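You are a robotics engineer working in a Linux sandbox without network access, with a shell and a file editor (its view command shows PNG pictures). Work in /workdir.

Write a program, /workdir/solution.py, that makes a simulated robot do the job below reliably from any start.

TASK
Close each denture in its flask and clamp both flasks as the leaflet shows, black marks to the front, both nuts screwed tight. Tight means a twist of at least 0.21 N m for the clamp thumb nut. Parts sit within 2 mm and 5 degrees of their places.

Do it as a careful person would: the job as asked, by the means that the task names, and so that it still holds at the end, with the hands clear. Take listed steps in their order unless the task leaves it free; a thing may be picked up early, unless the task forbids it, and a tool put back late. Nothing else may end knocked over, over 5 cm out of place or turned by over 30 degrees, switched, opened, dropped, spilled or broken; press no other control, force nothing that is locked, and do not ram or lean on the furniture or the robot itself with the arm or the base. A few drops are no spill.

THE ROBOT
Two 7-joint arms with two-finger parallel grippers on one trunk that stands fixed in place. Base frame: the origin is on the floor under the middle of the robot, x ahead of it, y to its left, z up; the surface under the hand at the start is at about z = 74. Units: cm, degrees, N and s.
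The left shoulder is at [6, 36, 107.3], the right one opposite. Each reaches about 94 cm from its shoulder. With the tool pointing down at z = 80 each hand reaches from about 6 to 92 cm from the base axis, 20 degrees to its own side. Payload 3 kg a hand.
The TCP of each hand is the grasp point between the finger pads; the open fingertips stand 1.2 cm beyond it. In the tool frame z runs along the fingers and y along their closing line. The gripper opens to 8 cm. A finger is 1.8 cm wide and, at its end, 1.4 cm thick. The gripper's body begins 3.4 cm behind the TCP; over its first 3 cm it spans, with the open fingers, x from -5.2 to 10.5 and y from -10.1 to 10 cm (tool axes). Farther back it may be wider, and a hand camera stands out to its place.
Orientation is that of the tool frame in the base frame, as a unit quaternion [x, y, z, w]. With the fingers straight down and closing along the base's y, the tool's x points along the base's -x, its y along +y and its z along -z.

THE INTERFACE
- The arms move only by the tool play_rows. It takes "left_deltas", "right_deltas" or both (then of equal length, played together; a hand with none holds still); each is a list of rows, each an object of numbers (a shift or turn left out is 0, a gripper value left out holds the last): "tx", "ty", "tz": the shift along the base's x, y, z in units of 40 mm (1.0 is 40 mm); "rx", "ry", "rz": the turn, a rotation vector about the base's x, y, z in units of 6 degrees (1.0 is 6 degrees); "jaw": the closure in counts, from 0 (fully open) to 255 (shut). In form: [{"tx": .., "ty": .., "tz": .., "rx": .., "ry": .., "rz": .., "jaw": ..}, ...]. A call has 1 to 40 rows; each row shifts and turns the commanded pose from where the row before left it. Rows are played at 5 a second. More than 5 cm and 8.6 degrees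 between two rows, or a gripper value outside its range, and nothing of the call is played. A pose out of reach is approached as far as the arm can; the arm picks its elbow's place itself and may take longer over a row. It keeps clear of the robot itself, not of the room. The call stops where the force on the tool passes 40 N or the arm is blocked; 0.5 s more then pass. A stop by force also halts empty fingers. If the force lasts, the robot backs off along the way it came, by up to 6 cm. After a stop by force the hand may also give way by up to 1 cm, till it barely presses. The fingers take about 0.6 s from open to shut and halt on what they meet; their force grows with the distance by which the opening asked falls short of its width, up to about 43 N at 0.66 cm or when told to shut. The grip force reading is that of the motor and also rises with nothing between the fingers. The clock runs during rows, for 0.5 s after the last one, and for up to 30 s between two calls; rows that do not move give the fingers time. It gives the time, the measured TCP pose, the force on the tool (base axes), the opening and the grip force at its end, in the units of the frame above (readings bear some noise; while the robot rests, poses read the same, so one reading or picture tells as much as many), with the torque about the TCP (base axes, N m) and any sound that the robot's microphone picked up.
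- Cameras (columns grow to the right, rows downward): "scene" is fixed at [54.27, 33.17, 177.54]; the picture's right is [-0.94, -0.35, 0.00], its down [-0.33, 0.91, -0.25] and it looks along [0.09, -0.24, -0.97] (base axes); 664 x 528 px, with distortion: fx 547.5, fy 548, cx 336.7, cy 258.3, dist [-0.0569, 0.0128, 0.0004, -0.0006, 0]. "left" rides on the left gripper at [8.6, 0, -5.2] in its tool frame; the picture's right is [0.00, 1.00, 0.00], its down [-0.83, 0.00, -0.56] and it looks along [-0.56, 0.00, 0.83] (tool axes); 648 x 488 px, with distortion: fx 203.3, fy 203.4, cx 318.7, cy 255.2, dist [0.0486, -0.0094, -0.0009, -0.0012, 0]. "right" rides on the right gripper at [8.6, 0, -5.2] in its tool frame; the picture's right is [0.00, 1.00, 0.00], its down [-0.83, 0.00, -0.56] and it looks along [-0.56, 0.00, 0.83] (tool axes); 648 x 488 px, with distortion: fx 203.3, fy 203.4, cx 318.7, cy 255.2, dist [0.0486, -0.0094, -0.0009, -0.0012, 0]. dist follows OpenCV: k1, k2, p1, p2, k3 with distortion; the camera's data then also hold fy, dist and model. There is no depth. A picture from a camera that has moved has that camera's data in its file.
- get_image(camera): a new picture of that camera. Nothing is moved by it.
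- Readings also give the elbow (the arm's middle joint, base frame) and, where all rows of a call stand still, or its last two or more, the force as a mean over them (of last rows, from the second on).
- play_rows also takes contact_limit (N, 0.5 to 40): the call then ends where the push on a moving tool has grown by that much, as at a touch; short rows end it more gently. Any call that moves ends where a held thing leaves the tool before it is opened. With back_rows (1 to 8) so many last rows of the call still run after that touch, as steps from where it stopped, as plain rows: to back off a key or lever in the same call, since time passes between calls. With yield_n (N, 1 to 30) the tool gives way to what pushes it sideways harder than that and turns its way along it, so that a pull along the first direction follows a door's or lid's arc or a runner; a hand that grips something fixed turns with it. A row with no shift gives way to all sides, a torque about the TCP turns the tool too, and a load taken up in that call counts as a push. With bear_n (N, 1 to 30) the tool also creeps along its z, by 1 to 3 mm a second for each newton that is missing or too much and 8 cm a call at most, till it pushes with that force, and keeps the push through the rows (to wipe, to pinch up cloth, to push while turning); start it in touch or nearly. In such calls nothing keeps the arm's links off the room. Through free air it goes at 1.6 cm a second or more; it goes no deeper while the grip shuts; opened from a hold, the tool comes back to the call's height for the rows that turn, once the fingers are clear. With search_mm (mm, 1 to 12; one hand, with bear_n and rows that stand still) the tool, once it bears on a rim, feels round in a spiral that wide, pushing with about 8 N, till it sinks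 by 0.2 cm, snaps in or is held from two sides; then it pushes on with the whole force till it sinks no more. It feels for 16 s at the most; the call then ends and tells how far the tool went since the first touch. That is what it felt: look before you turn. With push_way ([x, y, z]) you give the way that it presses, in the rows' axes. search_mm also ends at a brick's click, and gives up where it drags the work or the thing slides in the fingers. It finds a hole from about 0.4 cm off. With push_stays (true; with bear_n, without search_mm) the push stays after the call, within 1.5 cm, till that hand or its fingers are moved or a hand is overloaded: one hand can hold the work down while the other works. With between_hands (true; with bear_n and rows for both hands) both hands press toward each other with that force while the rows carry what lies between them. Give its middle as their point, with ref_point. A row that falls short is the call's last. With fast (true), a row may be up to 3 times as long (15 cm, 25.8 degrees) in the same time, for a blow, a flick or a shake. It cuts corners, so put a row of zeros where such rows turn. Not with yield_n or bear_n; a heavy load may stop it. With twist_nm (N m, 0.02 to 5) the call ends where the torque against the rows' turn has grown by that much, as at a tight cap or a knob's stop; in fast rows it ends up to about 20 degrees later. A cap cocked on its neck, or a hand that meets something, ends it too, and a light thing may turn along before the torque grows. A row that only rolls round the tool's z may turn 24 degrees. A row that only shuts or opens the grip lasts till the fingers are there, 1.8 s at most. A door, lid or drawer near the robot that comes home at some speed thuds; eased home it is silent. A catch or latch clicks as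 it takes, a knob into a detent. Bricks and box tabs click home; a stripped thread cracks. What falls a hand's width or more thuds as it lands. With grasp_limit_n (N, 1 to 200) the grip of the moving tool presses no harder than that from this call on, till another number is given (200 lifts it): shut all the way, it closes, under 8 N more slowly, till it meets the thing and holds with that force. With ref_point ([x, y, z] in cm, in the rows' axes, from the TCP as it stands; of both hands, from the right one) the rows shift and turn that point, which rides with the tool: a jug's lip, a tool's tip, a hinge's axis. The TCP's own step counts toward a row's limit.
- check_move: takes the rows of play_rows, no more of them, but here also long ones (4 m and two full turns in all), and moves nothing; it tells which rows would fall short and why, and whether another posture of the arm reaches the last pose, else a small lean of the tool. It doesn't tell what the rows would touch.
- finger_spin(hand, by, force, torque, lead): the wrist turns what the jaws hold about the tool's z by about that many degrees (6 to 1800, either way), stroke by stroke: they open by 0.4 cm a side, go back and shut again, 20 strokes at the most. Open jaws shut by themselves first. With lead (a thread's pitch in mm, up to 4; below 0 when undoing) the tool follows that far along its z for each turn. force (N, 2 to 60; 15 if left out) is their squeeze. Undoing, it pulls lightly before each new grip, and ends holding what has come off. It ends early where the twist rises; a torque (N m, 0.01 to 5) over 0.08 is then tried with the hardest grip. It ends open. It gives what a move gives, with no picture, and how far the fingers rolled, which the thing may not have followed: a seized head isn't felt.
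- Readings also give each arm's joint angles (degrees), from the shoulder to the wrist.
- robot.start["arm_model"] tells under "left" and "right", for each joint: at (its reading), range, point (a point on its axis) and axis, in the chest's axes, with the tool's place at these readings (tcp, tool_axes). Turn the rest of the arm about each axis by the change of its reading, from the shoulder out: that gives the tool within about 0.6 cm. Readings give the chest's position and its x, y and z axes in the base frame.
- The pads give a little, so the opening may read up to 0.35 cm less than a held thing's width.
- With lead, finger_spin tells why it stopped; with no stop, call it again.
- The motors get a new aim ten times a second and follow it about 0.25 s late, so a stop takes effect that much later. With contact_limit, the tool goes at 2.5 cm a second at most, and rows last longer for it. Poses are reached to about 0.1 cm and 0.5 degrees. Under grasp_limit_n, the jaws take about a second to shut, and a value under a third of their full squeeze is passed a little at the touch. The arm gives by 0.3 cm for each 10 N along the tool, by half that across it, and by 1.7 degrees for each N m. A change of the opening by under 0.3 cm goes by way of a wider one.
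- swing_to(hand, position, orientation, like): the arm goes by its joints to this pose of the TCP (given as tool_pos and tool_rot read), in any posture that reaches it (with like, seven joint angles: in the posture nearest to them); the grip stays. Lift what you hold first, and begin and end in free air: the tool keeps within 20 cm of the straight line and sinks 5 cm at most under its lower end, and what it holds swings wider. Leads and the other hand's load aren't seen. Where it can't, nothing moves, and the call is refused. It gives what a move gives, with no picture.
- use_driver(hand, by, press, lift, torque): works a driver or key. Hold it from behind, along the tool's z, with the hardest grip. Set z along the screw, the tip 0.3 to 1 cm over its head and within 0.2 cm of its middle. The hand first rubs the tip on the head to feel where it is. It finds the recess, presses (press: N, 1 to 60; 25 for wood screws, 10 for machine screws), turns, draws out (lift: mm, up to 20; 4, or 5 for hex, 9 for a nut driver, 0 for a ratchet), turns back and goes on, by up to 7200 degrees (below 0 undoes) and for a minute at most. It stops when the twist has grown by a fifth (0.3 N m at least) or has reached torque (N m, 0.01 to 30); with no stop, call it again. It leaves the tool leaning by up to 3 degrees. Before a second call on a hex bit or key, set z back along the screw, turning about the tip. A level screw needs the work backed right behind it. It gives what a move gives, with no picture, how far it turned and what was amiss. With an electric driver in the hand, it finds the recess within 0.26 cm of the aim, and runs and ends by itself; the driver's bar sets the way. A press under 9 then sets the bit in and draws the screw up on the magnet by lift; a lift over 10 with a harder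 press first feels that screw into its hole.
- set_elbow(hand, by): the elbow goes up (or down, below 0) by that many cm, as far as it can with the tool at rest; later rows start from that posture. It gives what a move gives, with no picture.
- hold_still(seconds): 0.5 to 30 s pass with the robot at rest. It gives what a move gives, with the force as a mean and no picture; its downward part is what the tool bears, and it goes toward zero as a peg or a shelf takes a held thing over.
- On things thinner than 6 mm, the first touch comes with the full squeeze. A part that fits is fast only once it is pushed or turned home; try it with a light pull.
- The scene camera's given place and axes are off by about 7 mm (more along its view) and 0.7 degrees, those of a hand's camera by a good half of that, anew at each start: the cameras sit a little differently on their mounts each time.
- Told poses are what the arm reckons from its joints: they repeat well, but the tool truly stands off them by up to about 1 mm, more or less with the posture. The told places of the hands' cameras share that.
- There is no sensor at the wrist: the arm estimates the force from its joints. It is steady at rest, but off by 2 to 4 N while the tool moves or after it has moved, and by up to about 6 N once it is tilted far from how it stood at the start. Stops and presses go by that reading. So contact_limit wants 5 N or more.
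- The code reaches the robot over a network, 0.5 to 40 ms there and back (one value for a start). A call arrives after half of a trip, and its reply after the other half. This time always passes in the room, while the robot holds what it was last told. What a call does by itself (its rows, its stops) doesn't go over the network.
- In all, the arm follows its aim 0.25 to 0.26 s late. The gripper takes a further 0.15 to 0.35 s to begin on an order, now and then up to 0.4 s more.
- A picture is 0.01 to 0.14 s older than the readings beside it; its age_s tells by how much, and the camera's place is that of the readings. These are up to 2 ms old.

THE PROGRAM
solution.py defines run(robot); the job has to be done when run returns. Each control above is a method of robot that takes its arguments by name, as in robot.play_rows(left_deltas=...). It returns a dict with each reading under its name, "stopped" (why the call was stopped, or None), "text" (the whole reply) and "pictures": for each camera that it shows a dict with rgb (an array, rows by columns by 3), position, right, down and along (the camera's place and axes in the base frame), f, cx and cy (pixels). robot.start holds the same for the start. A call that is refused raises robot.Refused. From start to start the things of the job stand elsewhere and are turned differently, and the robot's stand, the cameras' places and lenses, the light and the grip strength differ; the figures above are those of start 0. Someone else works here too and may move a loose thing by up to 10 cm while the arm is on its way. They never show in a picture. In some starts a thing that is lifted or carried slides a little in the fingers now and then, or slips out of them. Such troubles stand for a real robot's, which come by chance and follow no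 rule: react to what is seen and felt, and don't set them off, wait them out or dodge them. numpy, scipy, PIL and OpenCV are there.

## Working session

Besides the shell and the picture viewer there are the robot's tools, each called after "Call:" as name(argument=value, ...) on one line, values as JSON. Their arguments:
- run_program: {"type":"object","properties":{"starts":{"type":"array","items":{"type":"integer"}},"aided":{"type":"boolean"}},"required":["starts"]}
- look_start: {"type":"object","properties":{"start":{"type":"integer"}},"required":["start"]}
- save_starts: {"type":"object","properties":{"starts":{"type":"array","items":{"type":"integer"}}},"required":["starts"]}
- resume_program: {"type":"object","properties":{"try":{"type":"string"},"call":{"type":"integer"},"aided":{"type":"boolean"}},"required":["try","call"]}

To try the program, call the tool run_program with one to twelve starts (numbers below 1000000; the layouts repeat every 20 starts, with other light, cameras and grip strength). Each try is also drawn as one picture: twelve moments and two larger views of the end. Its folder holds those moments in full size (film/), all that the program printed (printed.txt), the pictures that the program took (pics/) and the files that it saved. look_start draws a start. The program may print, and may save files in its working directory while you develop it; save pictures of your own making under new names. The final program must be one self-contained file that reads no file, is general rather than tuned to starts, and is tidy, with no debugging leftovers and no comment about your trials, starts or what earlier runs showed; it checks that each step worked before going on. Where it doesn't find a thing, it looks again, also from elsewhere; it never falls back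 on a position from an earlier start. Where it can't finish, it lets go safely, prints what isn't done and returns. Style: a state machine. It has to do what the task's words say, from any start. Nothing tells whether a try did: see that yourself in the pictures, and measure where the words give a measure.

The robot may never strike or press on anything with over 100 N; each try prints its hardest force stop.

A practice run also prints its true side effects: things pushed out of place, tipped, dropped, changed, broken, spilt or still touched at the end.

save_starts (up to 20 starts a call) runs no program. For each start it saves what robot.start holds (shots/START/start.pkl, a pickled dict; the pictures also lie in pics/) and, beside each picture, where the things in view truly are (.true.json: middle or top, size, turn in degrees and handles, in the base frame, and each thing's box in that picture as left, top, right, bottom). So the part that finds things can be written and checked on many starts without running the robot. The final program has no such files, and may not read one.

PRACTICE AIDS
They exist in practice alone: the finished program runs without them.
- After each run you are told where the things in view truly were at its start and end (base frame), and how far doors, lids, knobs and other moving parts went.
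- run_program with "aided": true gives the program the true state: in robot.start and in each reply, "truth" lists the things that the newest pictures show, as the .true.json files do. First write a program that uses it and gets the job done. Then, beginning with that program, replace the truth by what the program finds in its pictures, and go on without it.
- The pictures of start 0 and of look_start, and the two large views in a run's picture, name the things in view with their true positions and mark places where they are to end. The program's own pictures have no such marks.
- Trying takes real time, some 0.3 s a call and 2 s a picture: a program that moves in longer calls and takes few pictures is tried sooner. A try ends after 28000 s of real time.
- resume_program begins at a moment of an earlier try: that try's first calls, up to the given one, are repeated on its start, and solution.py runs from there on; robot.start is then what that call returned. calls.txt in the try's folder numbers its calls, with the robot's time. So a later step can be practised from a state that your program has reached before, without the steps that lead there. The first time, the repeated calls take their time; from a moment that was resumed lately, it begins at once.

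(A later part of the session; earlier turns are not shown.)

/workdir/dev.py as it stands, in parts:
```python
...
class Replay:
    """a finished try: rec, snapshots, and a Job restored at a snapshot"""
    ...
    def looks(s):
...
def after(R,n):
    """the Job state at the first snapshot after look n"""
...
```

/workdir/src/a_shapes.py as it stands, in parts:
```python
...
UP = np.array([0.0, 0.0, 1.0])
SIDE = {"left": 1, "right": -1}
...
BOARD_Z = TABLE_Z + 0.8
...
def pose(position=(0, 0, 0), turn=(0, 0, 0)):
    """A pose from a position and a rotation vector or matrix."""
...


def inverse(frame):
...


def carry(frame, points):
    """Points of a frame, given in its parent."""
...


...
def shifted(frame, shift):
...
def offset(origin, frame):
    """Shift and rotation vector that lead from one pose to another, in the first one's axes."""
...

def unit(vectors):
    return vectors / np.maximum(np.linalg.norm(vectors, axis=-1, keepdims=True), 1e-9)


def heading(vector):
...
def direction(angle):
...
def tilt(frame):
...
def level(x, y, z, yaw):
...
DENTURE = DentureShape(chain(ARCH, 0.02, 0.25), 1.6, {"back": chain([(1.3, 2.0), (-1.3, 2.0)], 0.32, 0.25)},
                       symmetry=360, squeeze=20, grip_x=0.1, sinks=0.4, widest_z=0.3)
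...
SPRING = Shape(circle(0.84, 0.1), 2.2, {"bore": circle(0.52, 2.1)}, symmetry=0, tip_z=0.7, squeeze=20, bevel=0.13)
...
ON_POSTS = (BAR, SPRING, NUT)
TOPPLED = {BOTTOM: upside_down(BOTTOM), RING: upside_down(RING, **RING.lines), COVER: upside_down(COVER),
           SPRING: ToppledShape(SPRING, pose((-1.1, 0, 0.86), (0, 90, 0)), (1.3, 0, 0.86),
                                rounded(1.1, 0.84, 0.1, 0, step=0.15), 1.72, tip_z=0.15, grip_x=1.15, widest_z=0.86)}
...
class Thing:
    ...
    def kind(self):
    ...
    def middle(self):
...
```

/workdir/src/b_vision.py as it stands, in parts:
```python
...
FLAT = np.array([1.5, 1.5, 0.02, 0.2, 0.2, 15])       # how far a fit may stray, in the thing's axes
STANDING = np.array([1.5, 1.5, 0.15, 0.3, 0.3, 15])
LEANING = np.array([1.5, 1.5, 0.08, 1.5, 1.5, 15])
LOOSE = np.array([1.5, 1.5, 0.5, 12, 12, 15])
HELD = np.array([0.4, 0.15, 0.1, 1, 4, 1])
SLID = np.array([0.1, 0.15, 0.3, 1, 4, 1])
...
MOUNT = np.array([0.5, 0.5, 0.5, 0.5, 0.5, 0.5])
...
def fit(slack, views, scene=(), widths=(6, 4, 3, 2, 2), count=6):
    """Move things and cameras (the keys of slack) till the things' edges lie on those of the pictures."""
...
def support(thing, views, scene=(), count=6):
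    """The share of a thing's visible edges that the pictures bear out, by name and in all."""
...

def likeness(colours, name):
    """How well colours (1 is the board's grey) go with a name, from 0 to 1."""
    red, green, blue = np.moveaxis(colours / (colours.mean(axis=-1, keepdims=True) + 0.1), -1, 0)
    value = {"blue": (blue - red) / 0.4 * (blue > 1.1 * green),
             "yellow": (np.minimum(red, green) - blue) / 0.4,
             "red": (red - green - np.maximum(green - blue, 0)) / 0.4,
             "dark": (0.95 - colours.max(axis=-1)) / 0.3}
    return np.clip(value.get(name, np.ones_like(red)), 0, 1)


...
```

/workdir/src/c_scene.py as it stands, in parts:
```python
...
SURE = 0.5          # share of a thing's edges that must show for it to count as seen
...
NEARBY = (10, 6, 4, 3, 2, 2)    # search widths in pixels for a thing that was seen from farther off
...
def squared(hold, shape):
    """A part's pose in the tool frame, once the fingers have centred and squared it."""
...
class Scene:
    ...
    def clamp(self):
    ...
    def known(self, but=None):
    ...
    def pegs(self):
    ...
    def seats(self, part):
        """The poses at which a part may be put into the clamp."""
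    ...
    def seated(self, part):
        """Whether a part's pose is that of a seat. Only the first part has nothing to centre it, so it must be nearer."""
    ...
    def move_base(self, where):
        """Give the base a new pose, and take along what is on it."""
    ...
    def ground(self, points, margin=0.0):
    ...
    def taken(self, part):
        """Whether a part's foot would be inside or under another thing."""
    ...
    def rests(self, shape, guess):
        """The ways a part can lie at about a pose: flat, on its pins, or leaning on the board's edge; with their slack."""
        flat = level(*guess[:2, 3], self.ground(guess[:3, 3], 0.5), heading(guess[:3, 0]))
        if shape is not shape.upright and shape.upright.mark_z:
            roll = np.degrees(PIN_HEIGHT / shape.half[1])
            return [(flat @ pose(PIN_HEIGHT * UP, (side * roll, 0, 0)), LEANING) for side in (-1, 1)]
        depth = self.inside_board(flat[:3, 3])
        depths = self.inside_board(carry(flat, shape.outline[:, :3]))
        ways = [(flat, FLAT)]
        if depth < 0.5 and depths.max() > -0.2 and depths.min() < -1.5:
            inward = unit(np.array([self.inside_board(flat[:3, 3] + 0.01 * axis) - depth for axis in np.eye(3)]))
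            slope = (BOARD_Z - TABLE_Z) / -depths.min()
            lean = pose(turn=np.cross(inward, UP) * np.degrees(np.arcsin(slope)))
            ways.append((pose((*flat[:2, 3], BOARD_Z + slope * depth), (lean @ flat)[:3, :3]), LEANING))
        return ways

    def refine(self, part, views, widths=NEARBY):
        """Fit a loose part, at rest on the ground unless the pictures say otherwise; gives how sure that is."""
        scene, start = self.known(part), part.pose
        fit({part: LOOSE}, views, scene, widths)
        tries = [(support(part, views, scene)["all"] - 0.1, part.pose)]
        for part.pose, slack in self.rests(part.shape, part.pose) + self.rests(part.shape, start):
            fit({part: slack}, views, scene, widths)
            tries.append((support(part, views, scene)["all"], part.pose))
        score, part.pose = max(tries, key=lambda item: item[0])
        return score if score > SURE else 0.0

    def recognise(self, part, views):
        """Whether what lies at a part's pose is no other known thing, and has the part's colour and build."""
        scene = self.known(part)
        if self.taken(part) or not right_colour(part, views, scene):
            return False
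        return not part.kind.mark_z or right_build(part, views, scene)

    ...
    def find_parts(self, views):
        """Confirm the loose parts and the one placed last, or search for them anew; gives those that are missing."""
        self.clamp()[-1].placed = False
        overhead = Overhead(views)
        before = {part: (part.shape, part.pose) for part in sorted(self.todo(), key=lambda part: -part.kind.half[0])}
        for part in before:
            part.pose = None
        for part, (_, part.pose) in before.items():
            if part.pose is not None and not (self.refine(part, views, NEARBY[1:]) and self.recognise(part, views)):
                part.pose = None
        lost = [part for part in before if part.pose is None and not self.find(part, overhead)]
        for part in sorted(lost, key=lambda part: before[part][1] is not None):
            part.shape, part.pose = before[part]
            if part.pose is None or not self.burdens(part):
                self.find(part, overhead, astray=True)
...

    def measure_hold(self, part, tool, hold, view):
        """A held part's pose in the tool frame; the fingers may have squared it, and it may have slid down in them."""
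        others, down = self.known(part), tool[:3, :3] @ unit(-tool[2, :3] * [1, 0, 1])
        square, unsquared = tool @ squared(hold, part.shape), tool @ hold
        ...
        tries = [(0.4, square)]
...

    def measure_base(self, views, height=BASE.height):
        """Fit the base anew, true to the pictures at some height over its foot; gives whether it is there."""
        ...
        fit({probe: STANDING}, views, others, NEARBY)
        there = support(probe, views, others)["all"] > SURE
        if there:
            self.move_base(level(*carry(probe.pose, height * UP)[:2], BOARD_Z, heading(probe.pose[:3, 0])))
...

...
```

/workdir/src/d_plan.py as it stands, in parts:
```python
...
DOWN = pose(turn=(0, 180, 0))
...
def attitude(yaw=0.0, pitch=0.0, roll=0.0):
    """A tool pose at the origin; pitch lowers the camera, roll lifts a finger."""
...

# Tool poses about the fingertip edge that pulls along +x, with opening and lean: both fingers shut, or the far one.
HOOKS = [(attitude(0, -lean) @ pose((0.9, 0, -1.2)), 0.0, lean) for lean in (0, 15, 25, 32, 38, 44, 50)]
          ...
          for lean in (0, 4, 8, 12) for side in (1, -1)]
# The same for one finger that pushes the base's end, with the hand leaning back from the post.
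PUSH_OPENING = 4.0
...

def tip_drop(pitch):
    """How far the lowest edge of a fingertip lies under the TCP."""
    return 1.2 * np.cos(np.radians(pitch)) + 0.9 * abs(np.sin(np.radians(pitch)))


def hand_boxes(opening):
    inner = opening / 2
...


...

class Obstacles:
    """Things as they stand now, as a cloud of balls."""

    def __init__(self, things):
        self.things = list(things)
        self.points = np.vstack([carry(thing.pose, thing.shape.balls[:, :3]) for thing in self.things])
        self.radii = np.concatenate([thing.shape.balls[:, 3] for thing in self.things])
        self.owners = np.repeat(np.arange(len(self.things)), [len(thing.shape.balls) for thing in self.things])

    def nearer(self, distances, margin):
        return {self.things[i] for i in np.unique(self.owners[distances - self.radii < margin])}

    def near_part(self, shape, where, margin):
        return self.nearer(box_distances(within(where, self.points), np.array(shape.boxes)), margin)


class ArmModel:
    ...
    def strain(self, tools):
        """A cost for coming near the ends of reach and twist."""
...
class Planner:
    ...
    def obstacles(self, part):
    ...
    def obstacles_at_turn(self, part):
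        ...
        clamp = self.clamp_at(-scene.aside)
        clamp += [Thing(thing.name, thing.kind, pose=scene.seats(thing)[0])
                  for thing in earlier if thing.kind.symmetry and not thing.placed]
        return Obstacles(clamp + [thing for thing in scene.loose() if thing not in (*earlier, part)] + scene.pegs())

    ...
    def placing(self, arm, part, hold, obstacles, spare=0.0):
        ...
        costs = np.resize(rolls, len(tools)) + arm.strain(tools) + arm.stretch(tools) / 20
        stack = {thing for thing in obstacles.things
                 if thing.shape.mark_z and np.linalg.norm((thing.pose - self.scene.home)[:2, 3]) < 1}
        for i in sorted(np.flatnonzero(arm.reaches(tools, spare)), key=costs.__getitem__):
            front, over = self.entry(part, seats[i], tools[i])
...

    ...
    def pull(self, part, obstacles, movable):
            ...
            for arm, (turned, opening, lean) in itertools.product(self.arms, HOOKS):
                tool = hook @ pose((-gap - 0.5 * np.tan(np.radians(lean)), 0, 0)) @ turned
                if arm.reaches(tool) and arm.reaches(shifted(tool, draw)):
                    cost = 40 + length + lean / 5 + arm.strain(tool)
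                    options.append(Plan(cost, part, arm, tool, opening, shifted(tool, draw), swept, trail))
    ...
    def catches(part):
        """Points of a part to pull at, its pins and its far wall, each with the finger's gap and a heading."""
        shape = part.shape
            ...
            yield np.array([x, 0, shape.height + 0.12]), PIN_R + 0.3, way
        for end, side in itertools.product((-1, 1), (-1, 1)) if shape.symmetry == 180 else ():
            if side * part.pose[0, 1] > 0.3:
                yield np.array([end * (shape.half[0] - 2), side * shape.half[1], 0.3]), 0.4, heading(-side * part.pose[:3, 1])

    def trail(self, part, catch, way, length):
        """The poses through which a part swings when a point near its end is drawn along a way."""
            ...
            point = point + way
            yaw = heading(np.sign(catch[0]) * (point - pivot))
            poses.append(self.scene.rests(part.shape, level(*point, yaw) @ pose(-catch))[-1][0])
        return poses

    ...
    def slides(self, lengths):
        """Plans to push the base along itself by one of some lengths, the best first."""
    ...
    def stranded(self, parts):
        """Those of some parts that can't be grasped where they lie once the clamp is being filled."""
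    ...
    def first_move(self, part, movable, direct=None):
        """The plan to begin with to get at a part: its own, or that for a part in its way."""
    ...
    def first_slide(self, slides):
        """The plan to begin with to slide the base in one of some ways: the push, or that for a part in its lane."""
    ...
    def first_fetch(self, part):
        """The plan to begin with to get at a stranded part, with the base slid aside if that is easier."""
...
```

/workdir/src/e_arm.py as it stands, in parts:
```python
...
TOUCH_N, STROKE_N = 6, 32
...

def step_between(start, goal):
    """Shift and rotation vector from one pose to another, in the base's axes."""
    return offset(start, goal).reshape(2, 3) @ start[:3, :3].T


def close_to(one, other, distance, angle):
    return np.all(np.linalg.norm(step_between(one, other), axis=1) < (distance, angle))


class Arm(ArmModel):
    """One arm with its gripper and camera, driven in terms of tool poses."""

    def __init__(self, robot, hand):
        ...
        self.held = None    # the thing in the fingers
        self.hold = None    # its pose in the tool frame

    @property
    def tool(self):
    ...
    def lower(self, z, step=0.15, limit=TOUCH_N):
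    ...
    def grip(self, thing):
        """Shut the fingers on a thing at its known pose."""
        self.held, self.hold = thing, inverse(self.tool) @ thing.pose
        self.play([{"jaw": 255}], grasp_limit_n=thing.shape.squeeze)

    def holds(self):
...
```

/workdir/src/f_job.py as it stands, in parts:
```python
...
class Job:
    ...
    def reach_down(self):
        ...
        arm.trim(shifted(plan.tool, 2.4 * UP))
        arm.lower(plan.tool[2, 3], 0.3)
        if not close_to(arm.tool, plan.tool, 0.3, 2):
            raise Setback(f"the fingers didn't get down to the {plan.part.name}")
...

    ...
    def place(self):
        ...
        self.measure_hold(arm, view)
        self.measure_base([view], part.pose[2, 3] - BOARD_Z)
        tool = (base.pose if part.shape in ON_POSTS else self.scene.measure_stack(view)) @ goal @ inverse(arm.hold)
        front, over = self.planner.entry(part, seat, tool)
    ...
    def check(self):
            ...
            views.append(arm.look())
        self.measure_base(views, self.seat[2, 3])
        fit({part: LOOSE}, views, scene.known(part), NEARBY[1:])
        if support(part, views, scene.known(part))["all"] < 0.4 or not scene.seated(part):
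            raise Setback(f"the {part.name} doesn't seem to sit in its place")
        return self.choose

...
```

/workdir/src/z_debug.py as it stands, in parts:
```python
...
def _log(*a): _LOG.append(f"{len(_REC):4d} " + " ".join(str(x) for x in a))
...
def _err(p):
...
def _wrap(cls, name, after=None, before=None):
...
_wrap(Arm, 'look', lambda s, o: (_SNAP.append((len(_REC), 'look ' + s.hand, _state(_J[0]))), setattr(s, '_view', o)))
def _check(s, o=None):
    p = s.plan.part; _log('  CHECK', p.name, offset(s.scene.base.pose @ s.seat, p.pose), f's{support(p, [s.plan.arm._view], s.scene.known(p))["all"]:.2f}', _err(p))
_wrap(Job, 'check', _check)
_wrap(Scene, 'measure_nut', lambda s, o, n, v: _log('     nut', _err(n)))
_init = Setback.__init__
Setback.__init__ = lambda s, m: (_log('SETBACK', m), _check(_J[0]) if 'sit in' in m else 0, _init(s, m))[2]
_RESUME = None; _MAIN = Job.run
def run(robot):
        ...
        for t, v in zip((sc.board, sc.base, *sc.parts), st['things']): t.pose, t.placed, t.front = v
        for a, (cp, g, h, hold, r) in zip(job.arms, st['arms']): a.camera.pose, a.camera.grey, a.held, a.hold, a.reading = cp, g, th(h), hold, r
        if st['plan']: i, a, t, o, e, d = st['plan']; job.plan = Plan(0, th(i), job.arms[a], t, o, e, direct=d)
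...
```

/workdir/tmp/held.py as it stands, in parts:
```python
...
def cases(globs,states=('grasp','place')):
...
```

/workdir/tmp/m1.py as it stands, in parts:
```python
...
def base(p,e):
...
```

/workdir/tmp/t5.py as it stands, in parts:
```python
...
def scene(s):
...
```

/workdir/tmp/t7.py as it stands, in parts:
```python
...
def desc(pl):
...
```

```bash
cd /workdir && cat > tmp/cal.py <<'E'
from tmp.held import *
def survey(R):
    L=R.looks(); ns=[n for n,s in itertools.takewhile(lambda x:x[1]=='survey',L)][-14:]
    j=after(R,ns[-1]); cams={a.hand:a.camera for a in j.arms}; views=[]
    for n in ns:
        k=R.job(n,'look'); k.view.camera=cams[k.arm.hand]; views.append(k.view)
    return j,cams,views
if __name__=='__main__':
  A=[]
  for g in sys.argv[1:]:
    for d in sorted(glob.glob('runs/'+g)):
        R=Replay(d[5:]); j,cams,views=survey(R); sc=j.scene
        ks=[k for k in (R.job(n,'look') for n,s in R.looks() if s=='approach') if k.plan.part.shape.mark_z and tr(k.plan.part,k.view) and tr(k.plan.part,k.view)['tilt']==0]
        def test():
            D={h:[] for h in SIDE}
            for k in ks:
                p=k.plan.part; s=p.pose; k.view.camera=cams[k.arm.hand]; fit({p:LOOSE},[k.view],k.scene.known(p),NEARBY); D[k.arm.hand].append((mid(p)-tr(p,k.view)['centre'])@k.arm.tool[:3,:3]); p.pose=s
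            return np.concatenate([np.median(v,0) if v else np.zeros(3) for v in D.values()])
        a=test()
        fit({**{p:FLAT for p in sc.known() if tilt(p.pose)<1 and p.shape.symmetry==180},**{c:MOUNT for c in cams.values()}},views,sc.known(),(3,2,2),count=8)
        b=test(); print(d[5:],a,b); A.append(np.r_[a,b])
  print(np.mean(A,0),np.std(A,0))
E
./py tmp/cal.py '032*' > tmp/o1 & ./py tmp/cal.py '030_start[0137]' '030_start1[34]' > tmp/o2; wait; cat tmp/o1 tmp/o2
```

```text
032_start10 [-0.1   0.04  0.05 -0.07  0.08  0.06] [-0.14  0.07  0.06 -0.04  0.07  0.02]
032_start11 [-0.03  0.    0.04 -0.15  0.11  0.1 ] [-0.06  0.   -0.01 -0.12  0.1   0.07]
032_start12 [-0.01  0.02  0.09 -0.12 -0.02  0.11] [-0.01  0.    0.05 -0.09 -0.03  0.09]
032_start15 [-0.02 -0.    0.05 -0.07  0.04  0.14] [-0.05  0.02  0.03 -0.08  0.02  0.12]
032_start16 [-0.02 -0.05  0.04  0.03 -0.01  0.1 ] [-0.05 -0.02  0.01  0.   -0.01  0.03]
032_start5 [-0.02 -0.1   0.02  0.01  0.03  0.11] [-0.03 -0.03  0.02  0.01  0.    0.06]
032_start6 [-0.1   0.03  0.13 -0.09 -0.01  0.15] [-0.11  0.02  0.05 -0.08  0.01  0.14]
032_start9 [-0.16  0.09  0.11 -0.16 -0.05  0.14] [-0.16  0.08  0.03 -0.14 -0.05  0.15]
[-0.06  0.    0.07 -0.08  0.02  0.11 -0.08  0.02  0.03 -0.07  0.01  0.09] [0.05 0.05 0.03 0.06 0.05 0.03 0.05 0.04 0.02 0.05 0.05 0.05]
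030_start0 [-0.06 -0.01  0.07 -0.05  0.06  0.08] [-0.05  0.02  0.07 -0.05  0.02  0.05]
030_start1 [-0.11  0.    0.04 -0.23  0.11  0.07] [-0.15  0.04  0.05 -0.18  0.06  0.04]
030_start3 [ 0.03 -0.02  0.09 -0.    0.02  0.05] [0.   0.06 0.05 0.02 0.02 0.03]
030_start7 [-0.04 -0.04  0.05 -0.03  0.07  0.08] [-0.07 -0.    0.04 -0.03  0.06  0.03]
030_start13 [-0.04  0.02  0.11  0.    0.    0.  ] [-0.04  0.02  0.1   0.    0.    0.  ]
030_start14 [-0.07 -0.05  0.04  0.13  0.16  0.06] [-0.05  0.02  0.01  0.13  0.1   0.02]
[-0.05 -0.02  0.07 -0.03  0.07  0.06 -0.06  0.03  0.05 -0.02  0.04  0.03] [0.04 0.02 0.02 0.11 0.05 0.03 0.05 0.02 0.03 0.09 0.04 0.02]
```

```bash
cd /workdir && cat > tmp/a.py <<'E'
from tmp.ed import ed
ed('e', ('def step_between', 'class Arm('), '',
"""        self.hold = None    # its pose in the tool frame
""", """        self.hold = None    # its pose in the tool frame
        self.meant = None   # that pose as the grasp should have left it
""",
"""        self.held, self.hold = thing, inverse(self.tool) @ thing.pose
""", """        self.held, self.hold = thing, inverse(self.tool) @ thing.pose
        self.meant = squared(self.hold, thing.shape)
""")
ed('a', "def unit(vectors):", '''def step_between(start, goal):
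    """The same as two rows, in the base's axes."""
    return offset(start, goal).reshape(2, 3) @ start[:3, :3].T


def close_to(one, other, distance, angle):
    return np.all(np.linalg.norm(step_between(one, other), axis=1) < (distance, angle))


def unit(vectors):''')
ed('b', "def likeness(", '''def best_fit(thing, guesses, views, scene, widths):
    """Fit a thing from each of some guesses (pose, slack, doubt) and keep the best; gives its support less its doubt."""
    tries = []
    for thing.pose, slack, doubt in guesses:
        fit({thing: slack}, views, scene, widths)
        tries.append((support(thing, views, scene)["all"] - doubt, thing.pose))
    score, thing.pose = max(tries, key=lambda item: item[0])
    return score


def likeness(''')
ed('c', "(side * roll, 0, 0)), LEANING) for", "(side * roll, 0, 0)), LEANING, 0) for",
"ways = [(flat, FLAT)]", "ways = [(flat, FLAT, 0)]",
"(lean @ flat)[:3, :3]), LEANING))", "(lean @ flat)[:3, :3]), LEANING, 0))",
'''"""The ways a part can lie at about a pose: flat, on its pins, or leaning on the board's edge; with their slack."""''',
'''"""Guesses at how a part lies at about a pose: flat, on its pins, or leaning on the board's edge."""''',
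("        scene, start = self.known(part), part.pose", "    def recognise"), '''        scene, start = self.known(part), part.pose
        free_score, free = best_fit(part, [(start, LOOSE, 0.1)], views, scene, widths), part.pose
        score = best_fit(part, self.rests(part.shape, free) + self.rests(part.shape, start), views, scene, widths)
        if free_score > score:
            score, part.pose = free_score, part.pose if close_to(free, part.pose, 0.5, 5) else free
        return score if score > SURE else 0.0

    def sits(self, part, views):
        """Whether the pictures show a placed part in its seat."""
        seat = part.pose
        score = best_fit(part, [(seat, STANDING, 0), (seat, LOOSE, 0.05)], views, self.known(part), NEARBY[1:])
        sits, part.pose = score > 0.4 and self.seated(part), seat
        return sits

''',
"""        self.clamp()[-1].placed = False
""", """        for part in self.clamp()[1:][-1:]:
            part.placed = self.sits(part, views)
""",
("        others, down = self.known(part), tool", "    def measure_base"), '''        down = tool[:3, :3] @ unit(-tool[2, :3] * [1, 0, 1])
        square = squared(hold, part.shape)
        guesses = [(tool @ square, HELD, 0), (tool @ hold, HELD, 0.02)]
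        guesses += [(tool @ pose(turn=(0, pitch, 0)) @ square, HELD, 0.05) for pitch in (-7, 7)]
        guesses += [(shifted(tool @ square, slide * down), SLID, 0.08) for slide in (0.35, 0.7, 1.05)]
        if best_fit(part, guesses, [view], self.known(part), NEARBY) < 0.4:
            part.pose = tool @ square
        return inverse(tool) @ part.pose

''',
"""        there = support(probe, views, others)["all"] > SURE
""", """        shares = support(probe, views, others)
        there = max(shares["all"], shares.get("posts", 0) - 0.2) > SURE
""")
ed('d', ("class Obstacles:", "    def nearer"), '''class Obstacles:
    """Things as they stand now, as a cloud of balls. Hands come from above, so what overhangs counts down to the ground."""

    def __init__(self, things):
        self.things, clouds = list(things), []
        for thing in self.things:
            balls = np.c_[carry(thing.pose, thing.shape.balls[:, :3]), thing.shape.balls[:, 3]]
            drops = np.arange(3, thing.middle[2] - BOARD_Z, 3) if thing.shape in ON_POSTS else ()
            clouds.append(np.vstack([balls, *(balls[::2] - (0, 0, drop, 0) for drop in drops)]))
        self.points, self.radii = np.vstack(clouds)[:, :3], np.vstack(clouds)[:, 3]
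        self.owners = np.repeat(np.arange(len(clouds)), [len(cloud) for cloud in clouds])

''',
"""        clamp += [Thing(thing.name, thing.kind, pose=scene.seats(thing)[0])
                  for thing in earlier if thing.kind.symmetry and not thing.placed]
""", """        clamp += [Thing(thing.name, thing.kind, pose=seat)
                  for thing in earlier if not thing.placed for seat in scene.seats(thing)]
""",
"""        stack = {thing for thing in obstacles.things
                 if thing.shape.mark_z and np.linalg.norm((thing.pose - self.scene.home)[:2, 3]) < 1}
""", """        stack = {thing for thing in obstacles.things if thing.shape is shape and not shape.symmetry
                 or thing.shape.mark_z and np.linalg.norm((thing.pose - self.scene.home)[:2, 3]) < 1}
""")
ed('f', """        arm.lower(plan.tool[2, 3], 0.3)
        if not close_to""", """        if arm.lower(plan.tool[2, 3], 0.3):
            arm.lower(plan.tool[2, 3], 0.3, 2 * TOUCH_N)    # a light touch may be noise
        if not close_to""",
"""        self.measure_base([view], part.pose[2, 3] - BOARD_Z)
""", """        if part.shape is DENTURE and not close_to(arm.hold, arm.meant, 0.35, 6):
            return self.park    # one picture doesn't tell well enough which way a denture has slid
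        self.measure_base([view], part.pose[2, 3] - BOARD_Z)
""",
"""        self.measure_base(views, self.seat[2, 3])
        fit({part: LOOSE}, views, scene.known(part), NEARBY[1:])
        if support(part, views, scene.known(part))["all"] < 0.4 or not scene.seated(part):
""", """        scene.measure_base(views, self.seat[2, 3])
        if not scene.sits(part, views):
""")
ed('z', ("def _check(s", "_wrap(Scene, 'measure_nut'"), '''_wrap(Scene, 'seated', lambda s, o, p: p.placed and _log('  CHECK', o, p.name, min((offset(x, p.pose) for x in s.seats(p)), key=np.linalg.norm), _err(p)))
''', "(_log('SETBACK', m), _check(_J[0]) if 'sit in' in m else 0, _init(s, m))[2]", "(_log('SETBACK', m), _init(s, m))[1]",
"a.held, a.hold, a.reading = cp, g, th(h), hold, r", "a.held, a.hold, a.meant, a.reading = cp, g, th(h), hold, hold, r")
E
./py tmp/a.py; cat > tmp/den.py <<'E'
from tmp.held import *
for j in cases(sys.argv[1:],('grasp','place')):
    p=j.plan.part
    if p.shape is not DENTURE: continue
    if j.state=='grasp': meant=squared(j.arm.hold,p.shape)
    else: j.arm.hold=last
    j.measure_hold(j.arm,j.view); last=j.arm.hold
    if j.state=='place': print(np.linalg.norm(step_between(meant,last),axis=1),end=' ')
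E
./py tmp/den.py '03[012]*' & cat > tmp/chk.py <<'E'
from tmp.held import *
for g in sys.argv[1:]:
  for d in sorted(glob.glob('runs/'+g)):
    R=Replay(d[5:])
    for s,grp in itertools.groupby(R.looks(),lambda x:x[1]):
        ns=[n for n,_ in grp]
        if s not in('check','survey'): continue
        js=[R.job(n,'look') for n in ns[:14]]; j=js[-1]; sc=j.scene; V=[k.view for k in js]; p=sc.clamp()[-1]
        if p is sc.base: continue
        b=sc.measure_base(V,*([j.seat[2,3]] if s=='check' else []))
        ok=sc.sits(p,V)
        if not(ok and b) or s=='survey': print(d[5:],ns[-1],s,p.name,b,ok)
E
./py tmp/chk.py '03[012]*' > tmp/o1; wait; echo; cat tmp/o1; cat tmp/t7.py
```

```text
[0.05 1.32] [0.08 0.78] [0.06 0.72] [0.14 0.3 ] [0.09 0.72] [0.04 0.72] [0.08 0.17] [0.13 0.96] [0.04 0.6 ] [0.05 0.92] [0.08 0.92] [0.05 0.58] [0.05 0.25] [0.1  1.42] [0.14 0.72] [0.51 0.53] [0.5  0.32] [0.12 0.75] [0.27 1.75] [0.09 0.16] [0.22 0.53] [0.08 0.33] [0.06 0.78] [0.06 0.47] [0.1  1.15] [0.23 0.72] [0.13 1.31] [0.12 0.09] [0.11 0.45] 
030_start13 336 survey brass flask cover True True
030_start13 586 survey brass flask cover True True
030_start3 645 survey yellow spring True True
031_start13 49 survey brass flask cover True True
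031_start13 260 survey brass flask cover True True
031_start13 341 check red denture True False
032_start10 514 survey yellow spring True True
032_start10 568 check black nut False True
032_start10 616 survey black nut True True
032_start12 225 survey brass flask bottom True True
032_start12 280 survey brass flask bottom True True
032_start12 439 survey brass flask cover True True
032_start5 252 survey brass flask cover True True
032_start5 580 survey black nut True True
032_start5 660 survey black nut False False
032_start5 738 survey black nut True True
032_start9 490 survey silver flask ring True True
from tmp.t4 import *
store=pickle.load(open('tmp/store.pkl','rb')); st=pickle.load(open('shots/0/start.pkl','rb'))
def desc(pl):
    if pl is None: return 'NONE'
    p=pl.part
    g=inverse(p.pose)@pl.tool; e=Rotation.from_matrix((g@inverse(DOWN))[:3,:3]).as_euler('ZXY',degrees=True).round().astype(int)
    return f"{p.name.replace('flask ','')}{p.middle[:2].round().astype(int)} {pl.cost:.0f}{pl.arm.side:+d} {'' if pl.end is None else 'PULL'+str((pl.end-pl.tool)[:2,3].round(1))} rp{e[1:]} {g[:2,3].round(1)} {[b.name for b in pl.blockers] or ''}"
def truth(s):
    import os
    if not os.path.exists('tmp/truth.pkl'): pickle.dump({s:load(s)[3] for s in range(20,40)},open('tmp/truth.pkl','wb'))
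    return pickle.load(open('tmp/truth.pkl','rb'))[s]
def mk(s):
    sc=Scene(); T=truth(s); by=[t for t in T if t['name']=='flask clamp base'][0]['centre'][1]; sc.base.pose=level(74,by,74.8,-90); sc.board.pose=level(71,by,74,-90)
    for p in sc.parts:
        t=[t for t in T if t['name']==tname(p)][0]; T.remove(t)
        p.pose=sc.rests(p.shape,level(*t['centre'],t['yaw']))[-1 if t['tilt']>2 else 0][0]
    return sc,Planner(sc,[ArmModel(h,st) for h in SIDE])
def sim(s,sc,pl,verbose=True):
    t0=time.time(); n=0; out=[]
    for it in range(40):
        todo=sc.loose()
        if not todo: break
        S=pl.stranded(todo if len(todo)==13 else todo[:1])
        target=(S or todo)[0]
        pl.lane=[sc.base.pose,sc.home] if sc.aside.any() else []
        g=pl.first_fetch(S[0]) if S else pl.first_slide(pl.slides([-sc.aside@sc.base.pose[:3,0]])) if sc.aside.any() else pl.first_move(todo[0],set(todo),False)
        if not g: out.append(f'STUCK {target.name} {target.middle}'); break
        p=g.part
        if p is sc.base:
            d=(g.end-g.tool)[:3,3]; d=d-unit(d)*1.4; h=sc.home; sc.move_base(shifted(sc.base.pose,d)); sc.aside=(sc.base.pose-h)[:3,3]; sc.aside=sc.aside*(np.linalg.norm(sc.aside)>1.5); out.append(f'SLIDE{d[1]:+.0f}'); continue
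        if g.end is not None:
            out.append(desc(g) if verbose else f'PULL{g.cost:.0f}'); p.pose=g.trail[-1]; continue
        a=g.arm; a.held=p; a.tool=g.tool; a.hold=squared(inverse(g.tool)@p.pose,p.shape)
        put=g.direct and pl.placing(a,p,a.hold,pl.obstacles(p))
        if put: p.pose=put[1]; p.placed=True; out.append('.')
        else:
            t=pl.parking(a,[x for x in (S or todo[:1]) if x is not p])
            if t is None: out.append('NOPARK '+desc(g)); break
            d=desc(g); p.pose=t
            out.append(f'{d}->{p.middle[:2].round()}' if verbose else f'{p.name.split()[-1]}{g.cost:.0f}')
    print(s,f't{time.time()-t0:.0f}',('\n  ' if verbose else ' ').join(out).replace('. ','.'),flush=True)
if __name__=='__main__':
  for s in eval(sys.argv[1]): sim(s,*mk(s),len(sys.argv)>2)
```

```bash
cd /workdir && cat > tmp/t8.py <<'E'
from tmp.t7 import *
import tmp.t7 as T
def case(i):
    rng=np.random.default_rng(i); sc,pl=mk(20+i%20); k=int(rng.choice([1,2,3,4,5,6,7,8,9,10,11,12])); p=sc.parts[k]
    for q in sc.parts[:k]: q.pose=sc.seats(q)[0]; q.placed=True
    for q in sc.parts[k+1:]: q.pose=None
    if p.kind is SPRING and rng.random()<.7: p.shape=TOPPLED[SPRING]
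    by=sc.base.pose[1,3]; ob=Obstacles(sc.clamp()+sc.pegs())
    while 1:
        if i<1000: p.pose=level(rng.uniform(63,68.5),by+rng.uniform(-5,5),BOARD_Z,-90+rng.normal()*(20 if p.kind.symmetry else 200))
        else: p.pose=level(rng.uniform(62,85),by+rng.uniform(-16,16),BOARD_Z,rng.uniform(-180,180))
        if not ob.near_part(p.shape,p.pose,.15) and not sc.taken(p): break
    return sc,pl,p
def sim1(i,verbose):
    sc,pl,p=case(i); t0=time.time(); out=[f'{i} {p.name.replace("flask ","")}{"~"*p.toppled} {(p.middle-sc.base.middle)[:2].round(1)} {heading(p.pose[:3,0]):.0f}:']; ok=False
    for it in range(8):
        S=pl.stranded([p]); pl.lane=[sc.base.pose,sc.home] if sc.aside.any() else []
        g=pl.first_fetch(p) if S else pl.first_slide(pl.slides([-sc.aside@sc.base.pose[:3,0]])) if sc.aside.any() else pl.first_move(p,{p},False)
        if not g: out.append('STUCK'); break
        if g.part is sc.base:
            d=(g.end-g.tool)[:3,3]; d=d-unit(d)*1.4; h=sc.home; sc.move_base(shifted(sc.base.pose,d)); sc.aside=(sc.base.pose-h)[:3,3]; sc.aside=sc.aside*(np.linalg.norm(sc.aside)>1.5); out.append(f'SLIDE{d[1]:+.0f}'); continue
        if g.end is not None: out.append(desc(g) if verbose else f'PULL{g.cost:.0f}'); p.pose=g.trail[-1]; continue
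        out.append(desc(g) if verbose else f'g{g.cost:.0f}'); ok=True; break
    if verbose or len(out)>2 or not ok or g.cost>60: print(' '.join(out),f't{time.time()-t0:.0f}',flush=True)
if __name__=='__main__':
    for i in eval(sys.argv[1]): sim1(i,len(sys.argv)>2)
E
./py tmp/t8.py 'range(30)' > tmp/o1 & ./py tmp/t8.py 'range(1000,1030)' > tmp/o2; wait; cat tmp/o1 tmp/o2
```

```text
4 yellow spring~ [-8.9  3. ] -60: PULL52 g0 t3
6 silver ring [-9.1 -1.3] -93: PULL47 g4 t68
10 yellow spring~ [-6.4 -3.5] -140: STUCK t3
16 silver cover [-10.1   1.9] -94: PULL45 g3 t34
17 yellow spring~ [-7.9 -1.3] -109: STUCK t4
24 red denture [-8.8  0.7] -94: SLIDE-12 g0 t10
1005 silver ring [ 9.4 -6.8] 50: PULL53 g22 t2
1006 silver cover [-2.8 12.4] 18: PULL45 g5 t27
1008 red denture [10.6 11. ] -36: SLIDE-3 g6 t0
1010 yellow spring~ [-10.1   4.7] -86: PULL51 g0 t4
1022 black nut [9.1 2.9] 53: STUCK t4
1025 yellow spring~ [-8.3 -7.8] -83: PULL54 g0 t5
```

```bash
cd /workdir; EXTRA="MOST_SETBACKS=6" ./build; (./py tmp/t7.py 'range(20,30)' > tmp/o1 & ./py tmp/t7.py 'range(30,40)' > tmp/o2; wait; cat tmp/o1 tmp/o2)
```

```text
1892 solution.py
20 t29 PULL66 ..ring22 .cover26 .........nut21 .
21 t13 nut4 nut2 PULL64 .......cover24 ..spring36 .spring23 ...
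22 t16 SLIDE+15 spring8 denture0 SLIDE-15 ...cover27 ..........
23 t33 cover0 SLIDE-9 bar24 SLIDE+12 spring14 SLIDE-3 bottom20 ...........nut23 .nut21 .
24 t40 cover0 SLIDE-9 cover9 SLIDE+9 ......ring20 .....nut33 .nut22 .
25 t21 ...cover20 .bottom26 ......spring35 .nut39 .nut22 .
26 t29 ring10 ....bottom20 .......nut35 .nut21 .
27 t55 bottom4 SLIDE-9 PULL51 cover5 SLIDE+9 ...cover20 .....bar33 .spring23 ...nut21 .
28 t21 cover0 SLIDE-9 PULL65 cover4 nut6 SLIDE+9 ......ring23 ....spring20 ...
29 t41 bottom0 SLIDE+6 spring5 spring5 SLIDE-6 ..ring28 ..bottom20 ........nut21 .
30 t7 SLIDE+3 spring4 spring15 cover2 SLIDE-3 .............
31 t29 SLIDE+3 bottom23 SLIDE-3 ....bottom22 ...cover35 ....nut24 .nut21 .
32 t47 cover0 SLIDE+12 PULL54 bottom2 SLIDE-12 .denture34 .........spring21 .nut23 ..
33 t29 cover0 SLIDE+6 spring8 SLIDE-6 ....bottom33 ..ring20 ..bar28 ..spring37 .nut24 .nut22 .
34 t32 bottom0 SLIDE+12 spring13 SLIDE-12 ....bottom29 ...cover39 .bar70 ...nut26 .nut22 .
35 t27 spring8 .denture20 .......bar33 ....nut20 .
36 t34 SLIDE-3 ring21 SLIDE+3 .denture20 ........spring26 ..nut33 .nut22 .
37 t63 ring2 cover0 SLIDE+12 bottom24 SLIDE-12 spring10 .denture20 .......bar28 ..spring20 .nut23 ..
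38 t37 cover0 SLIDE+6 spring9 SLIDE-6 ....bottom20 ......spring24 .nut23 .nut21 .
39 t30 ......ring25 ..bar26 .spring38 ...nut20 .
```

```bash
cd /workdir && cat > tmp/a.py <<'E'
from tmp.ed import ed
ed('d', ("# Tool poses about the fingertip edge", "# The same for one"), '''# Tool poses about a fingertip edge that pulls along +x, each with its opening and its lean over the part:
# the shut fingers' broad side, their narrow side, or the far finger of the open hand.
HOOKS = [(attitude(0, -lean) @ pose((0.9, 0, -1.2)), 0.0, lean) for lean in (0, 15, 25, 32, 38, 44, 50)]
HOOKS += [(pose(tip_drop(pitch) * UP) @ attitude(90 * side, pitch) @ pose((0, 1.4 * side, 0)), 0.0, 0)
          for pitch in (0, 17, -30, -45) for side in (1, -1)]
HOOKS += [(attitude(90 * side, 0, lean * side) @ pose((0, -4 * side, -1.2)), 8.0, lean)
          for lean in (0, 4, 8, 12) for side in (1, -1)]
''',
('def tip_drop', 'def hand_boxes'), '',
"# Tool poses about a fingertip edge", '''def tip_drop(pitch):
    """How far the lowest edge of a fingertip lies under the TCP."""
    return 1.2 * np.cos(np.radians(pitch)) + 0.9 * abs(np.sin(np.radians(pitch)))


# Tool poses about a fingertip edge''',
"""                tool = hook @ pose((-gap - 0.5 * np.tan(np.radians(lean)), 0, 0)) @ turned
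""", """                back = gap + max(part.shape.height - catch[2], 0.5) * np.tan(np.radians(lean))
                tool = hook @ pose((-back, 0, 0)) @ turned
""",
"cost = 40 + length + lean / 5 + arm.strain(tool)", "cost = 40 + length + tilt(DOWN @ tool) / 5 + arm.strain(tool)",
'''"""Points of a part to pull at, its pins and its far wall, each with the finger's gap and a heading."""''',
'''"""Points to pull at (a pin, the far wall, a small part's middle), each with the finger's gap and a heading."""''',
"""        for end, side in itertools.product((-1, 1), (-1, 1)) if shape.symmetry == 180 else ():
""", """        for way in range(90, 271, 30) if shape.half[0] < 3 else ():
            yield 0.15 * UP, np.max(-shape.outline[:, :3] @ (direction(way) @ part.pose[:3, :3])) + 0.4, way
        for end, side in itertools.product((-1, 1), (-1, 1)) if shape.half[0] > 3 else ():
""",
"""            yaw = heading(np.sign(catch[0]) * (point - pivot))
""", """            yaw = heading(catch[0] * (point - pivot)) if catch[0] else yaw
""")
E
./py tmp/a.py; ./py tmp/t8.py '[4,10,17,24]+list(range(30,60))' > tmp/o1 & ./py tmp/t8.py '[1005,1008,1010,1022,1025]+list(range(1030,1060))' > tmp/o2; wait; cat tmp/o1 tmp/o2
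```

```text
4 yellow spring~ [-8.9  3. ] -60: PULL45 g0 t4
10 yellow spring~ [-6.4 -3.5] -140: STUCK t7
17 yellow spring~ [-7.9 -1.3] -109: PULL52 g0 t9
24 red denture [-8.8  0.7] -94: PULL51 g22 t6
34 pink denture [-8.3  2.9] -89: SLIDE-9 g0 t9
36 red denture [-8.8  3.9] -95: PULL49 g4 t6
38 brass cover [-9.6  2.2] -87: PULL45 g12 t15
40 silver cover [-9.1  1. ] -104: PULL46 g4 t28
44 yellow spring~ [-8.8  4.7] 75: PULL51 g0 t8
46 silver cover [-10.6  -2.3] -75: PULL45 g4 t17
49 pink denture [-7.4 -4.9] -102: SLIDE+6 g0 t11
51 red denture [-9.3 -2.5] -65: PULL48 g3 t5
57 pink denture [-8.4  3.4] -63: SLIDE-6 g0 t5
58 silver cover [-10.2   0.3] -96: PULL45 g4 t24
1005 silver ring [ 9.4 -6.8] 50: PULL53 g22 t1
1008 red denture [10.6 11. ] -36: SLIDE-3 g6 t1
1010 yellow spring~ [-10.1   4.7] -86: PULL45 g0 t4
1022 black nut [9.1 2.9] 53: STUCK t2
1025 yellow spring~ [-8.3 -7.8] -83: PULL45 g0 t5
1031 black nut [9.9 5.2] 64: STUCK t2
1037 red denture [11.   1.2] 164: SLIDE-15 g10 t4
1043 yellow spring~ [-2.8 11.7] -129: PULL54 g26 t7
1048 yellow spring~ [ 9.7 -9. ] 78: STUCK t1
1054 silver bottom [10.2 -5.5] -71: SLIDE-15 g15 t19
1056 yellow spring~ [ 6.1 -6.9] -64: STUCK t1
1059 blue press bar [ 7.7 -2.5] -93: SLIDE+6 g15 t3
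```

```bash
cd /workdir; EXTRA="MOST_SETBACKS=8" ./build
```

```text
1898 solution.py
```

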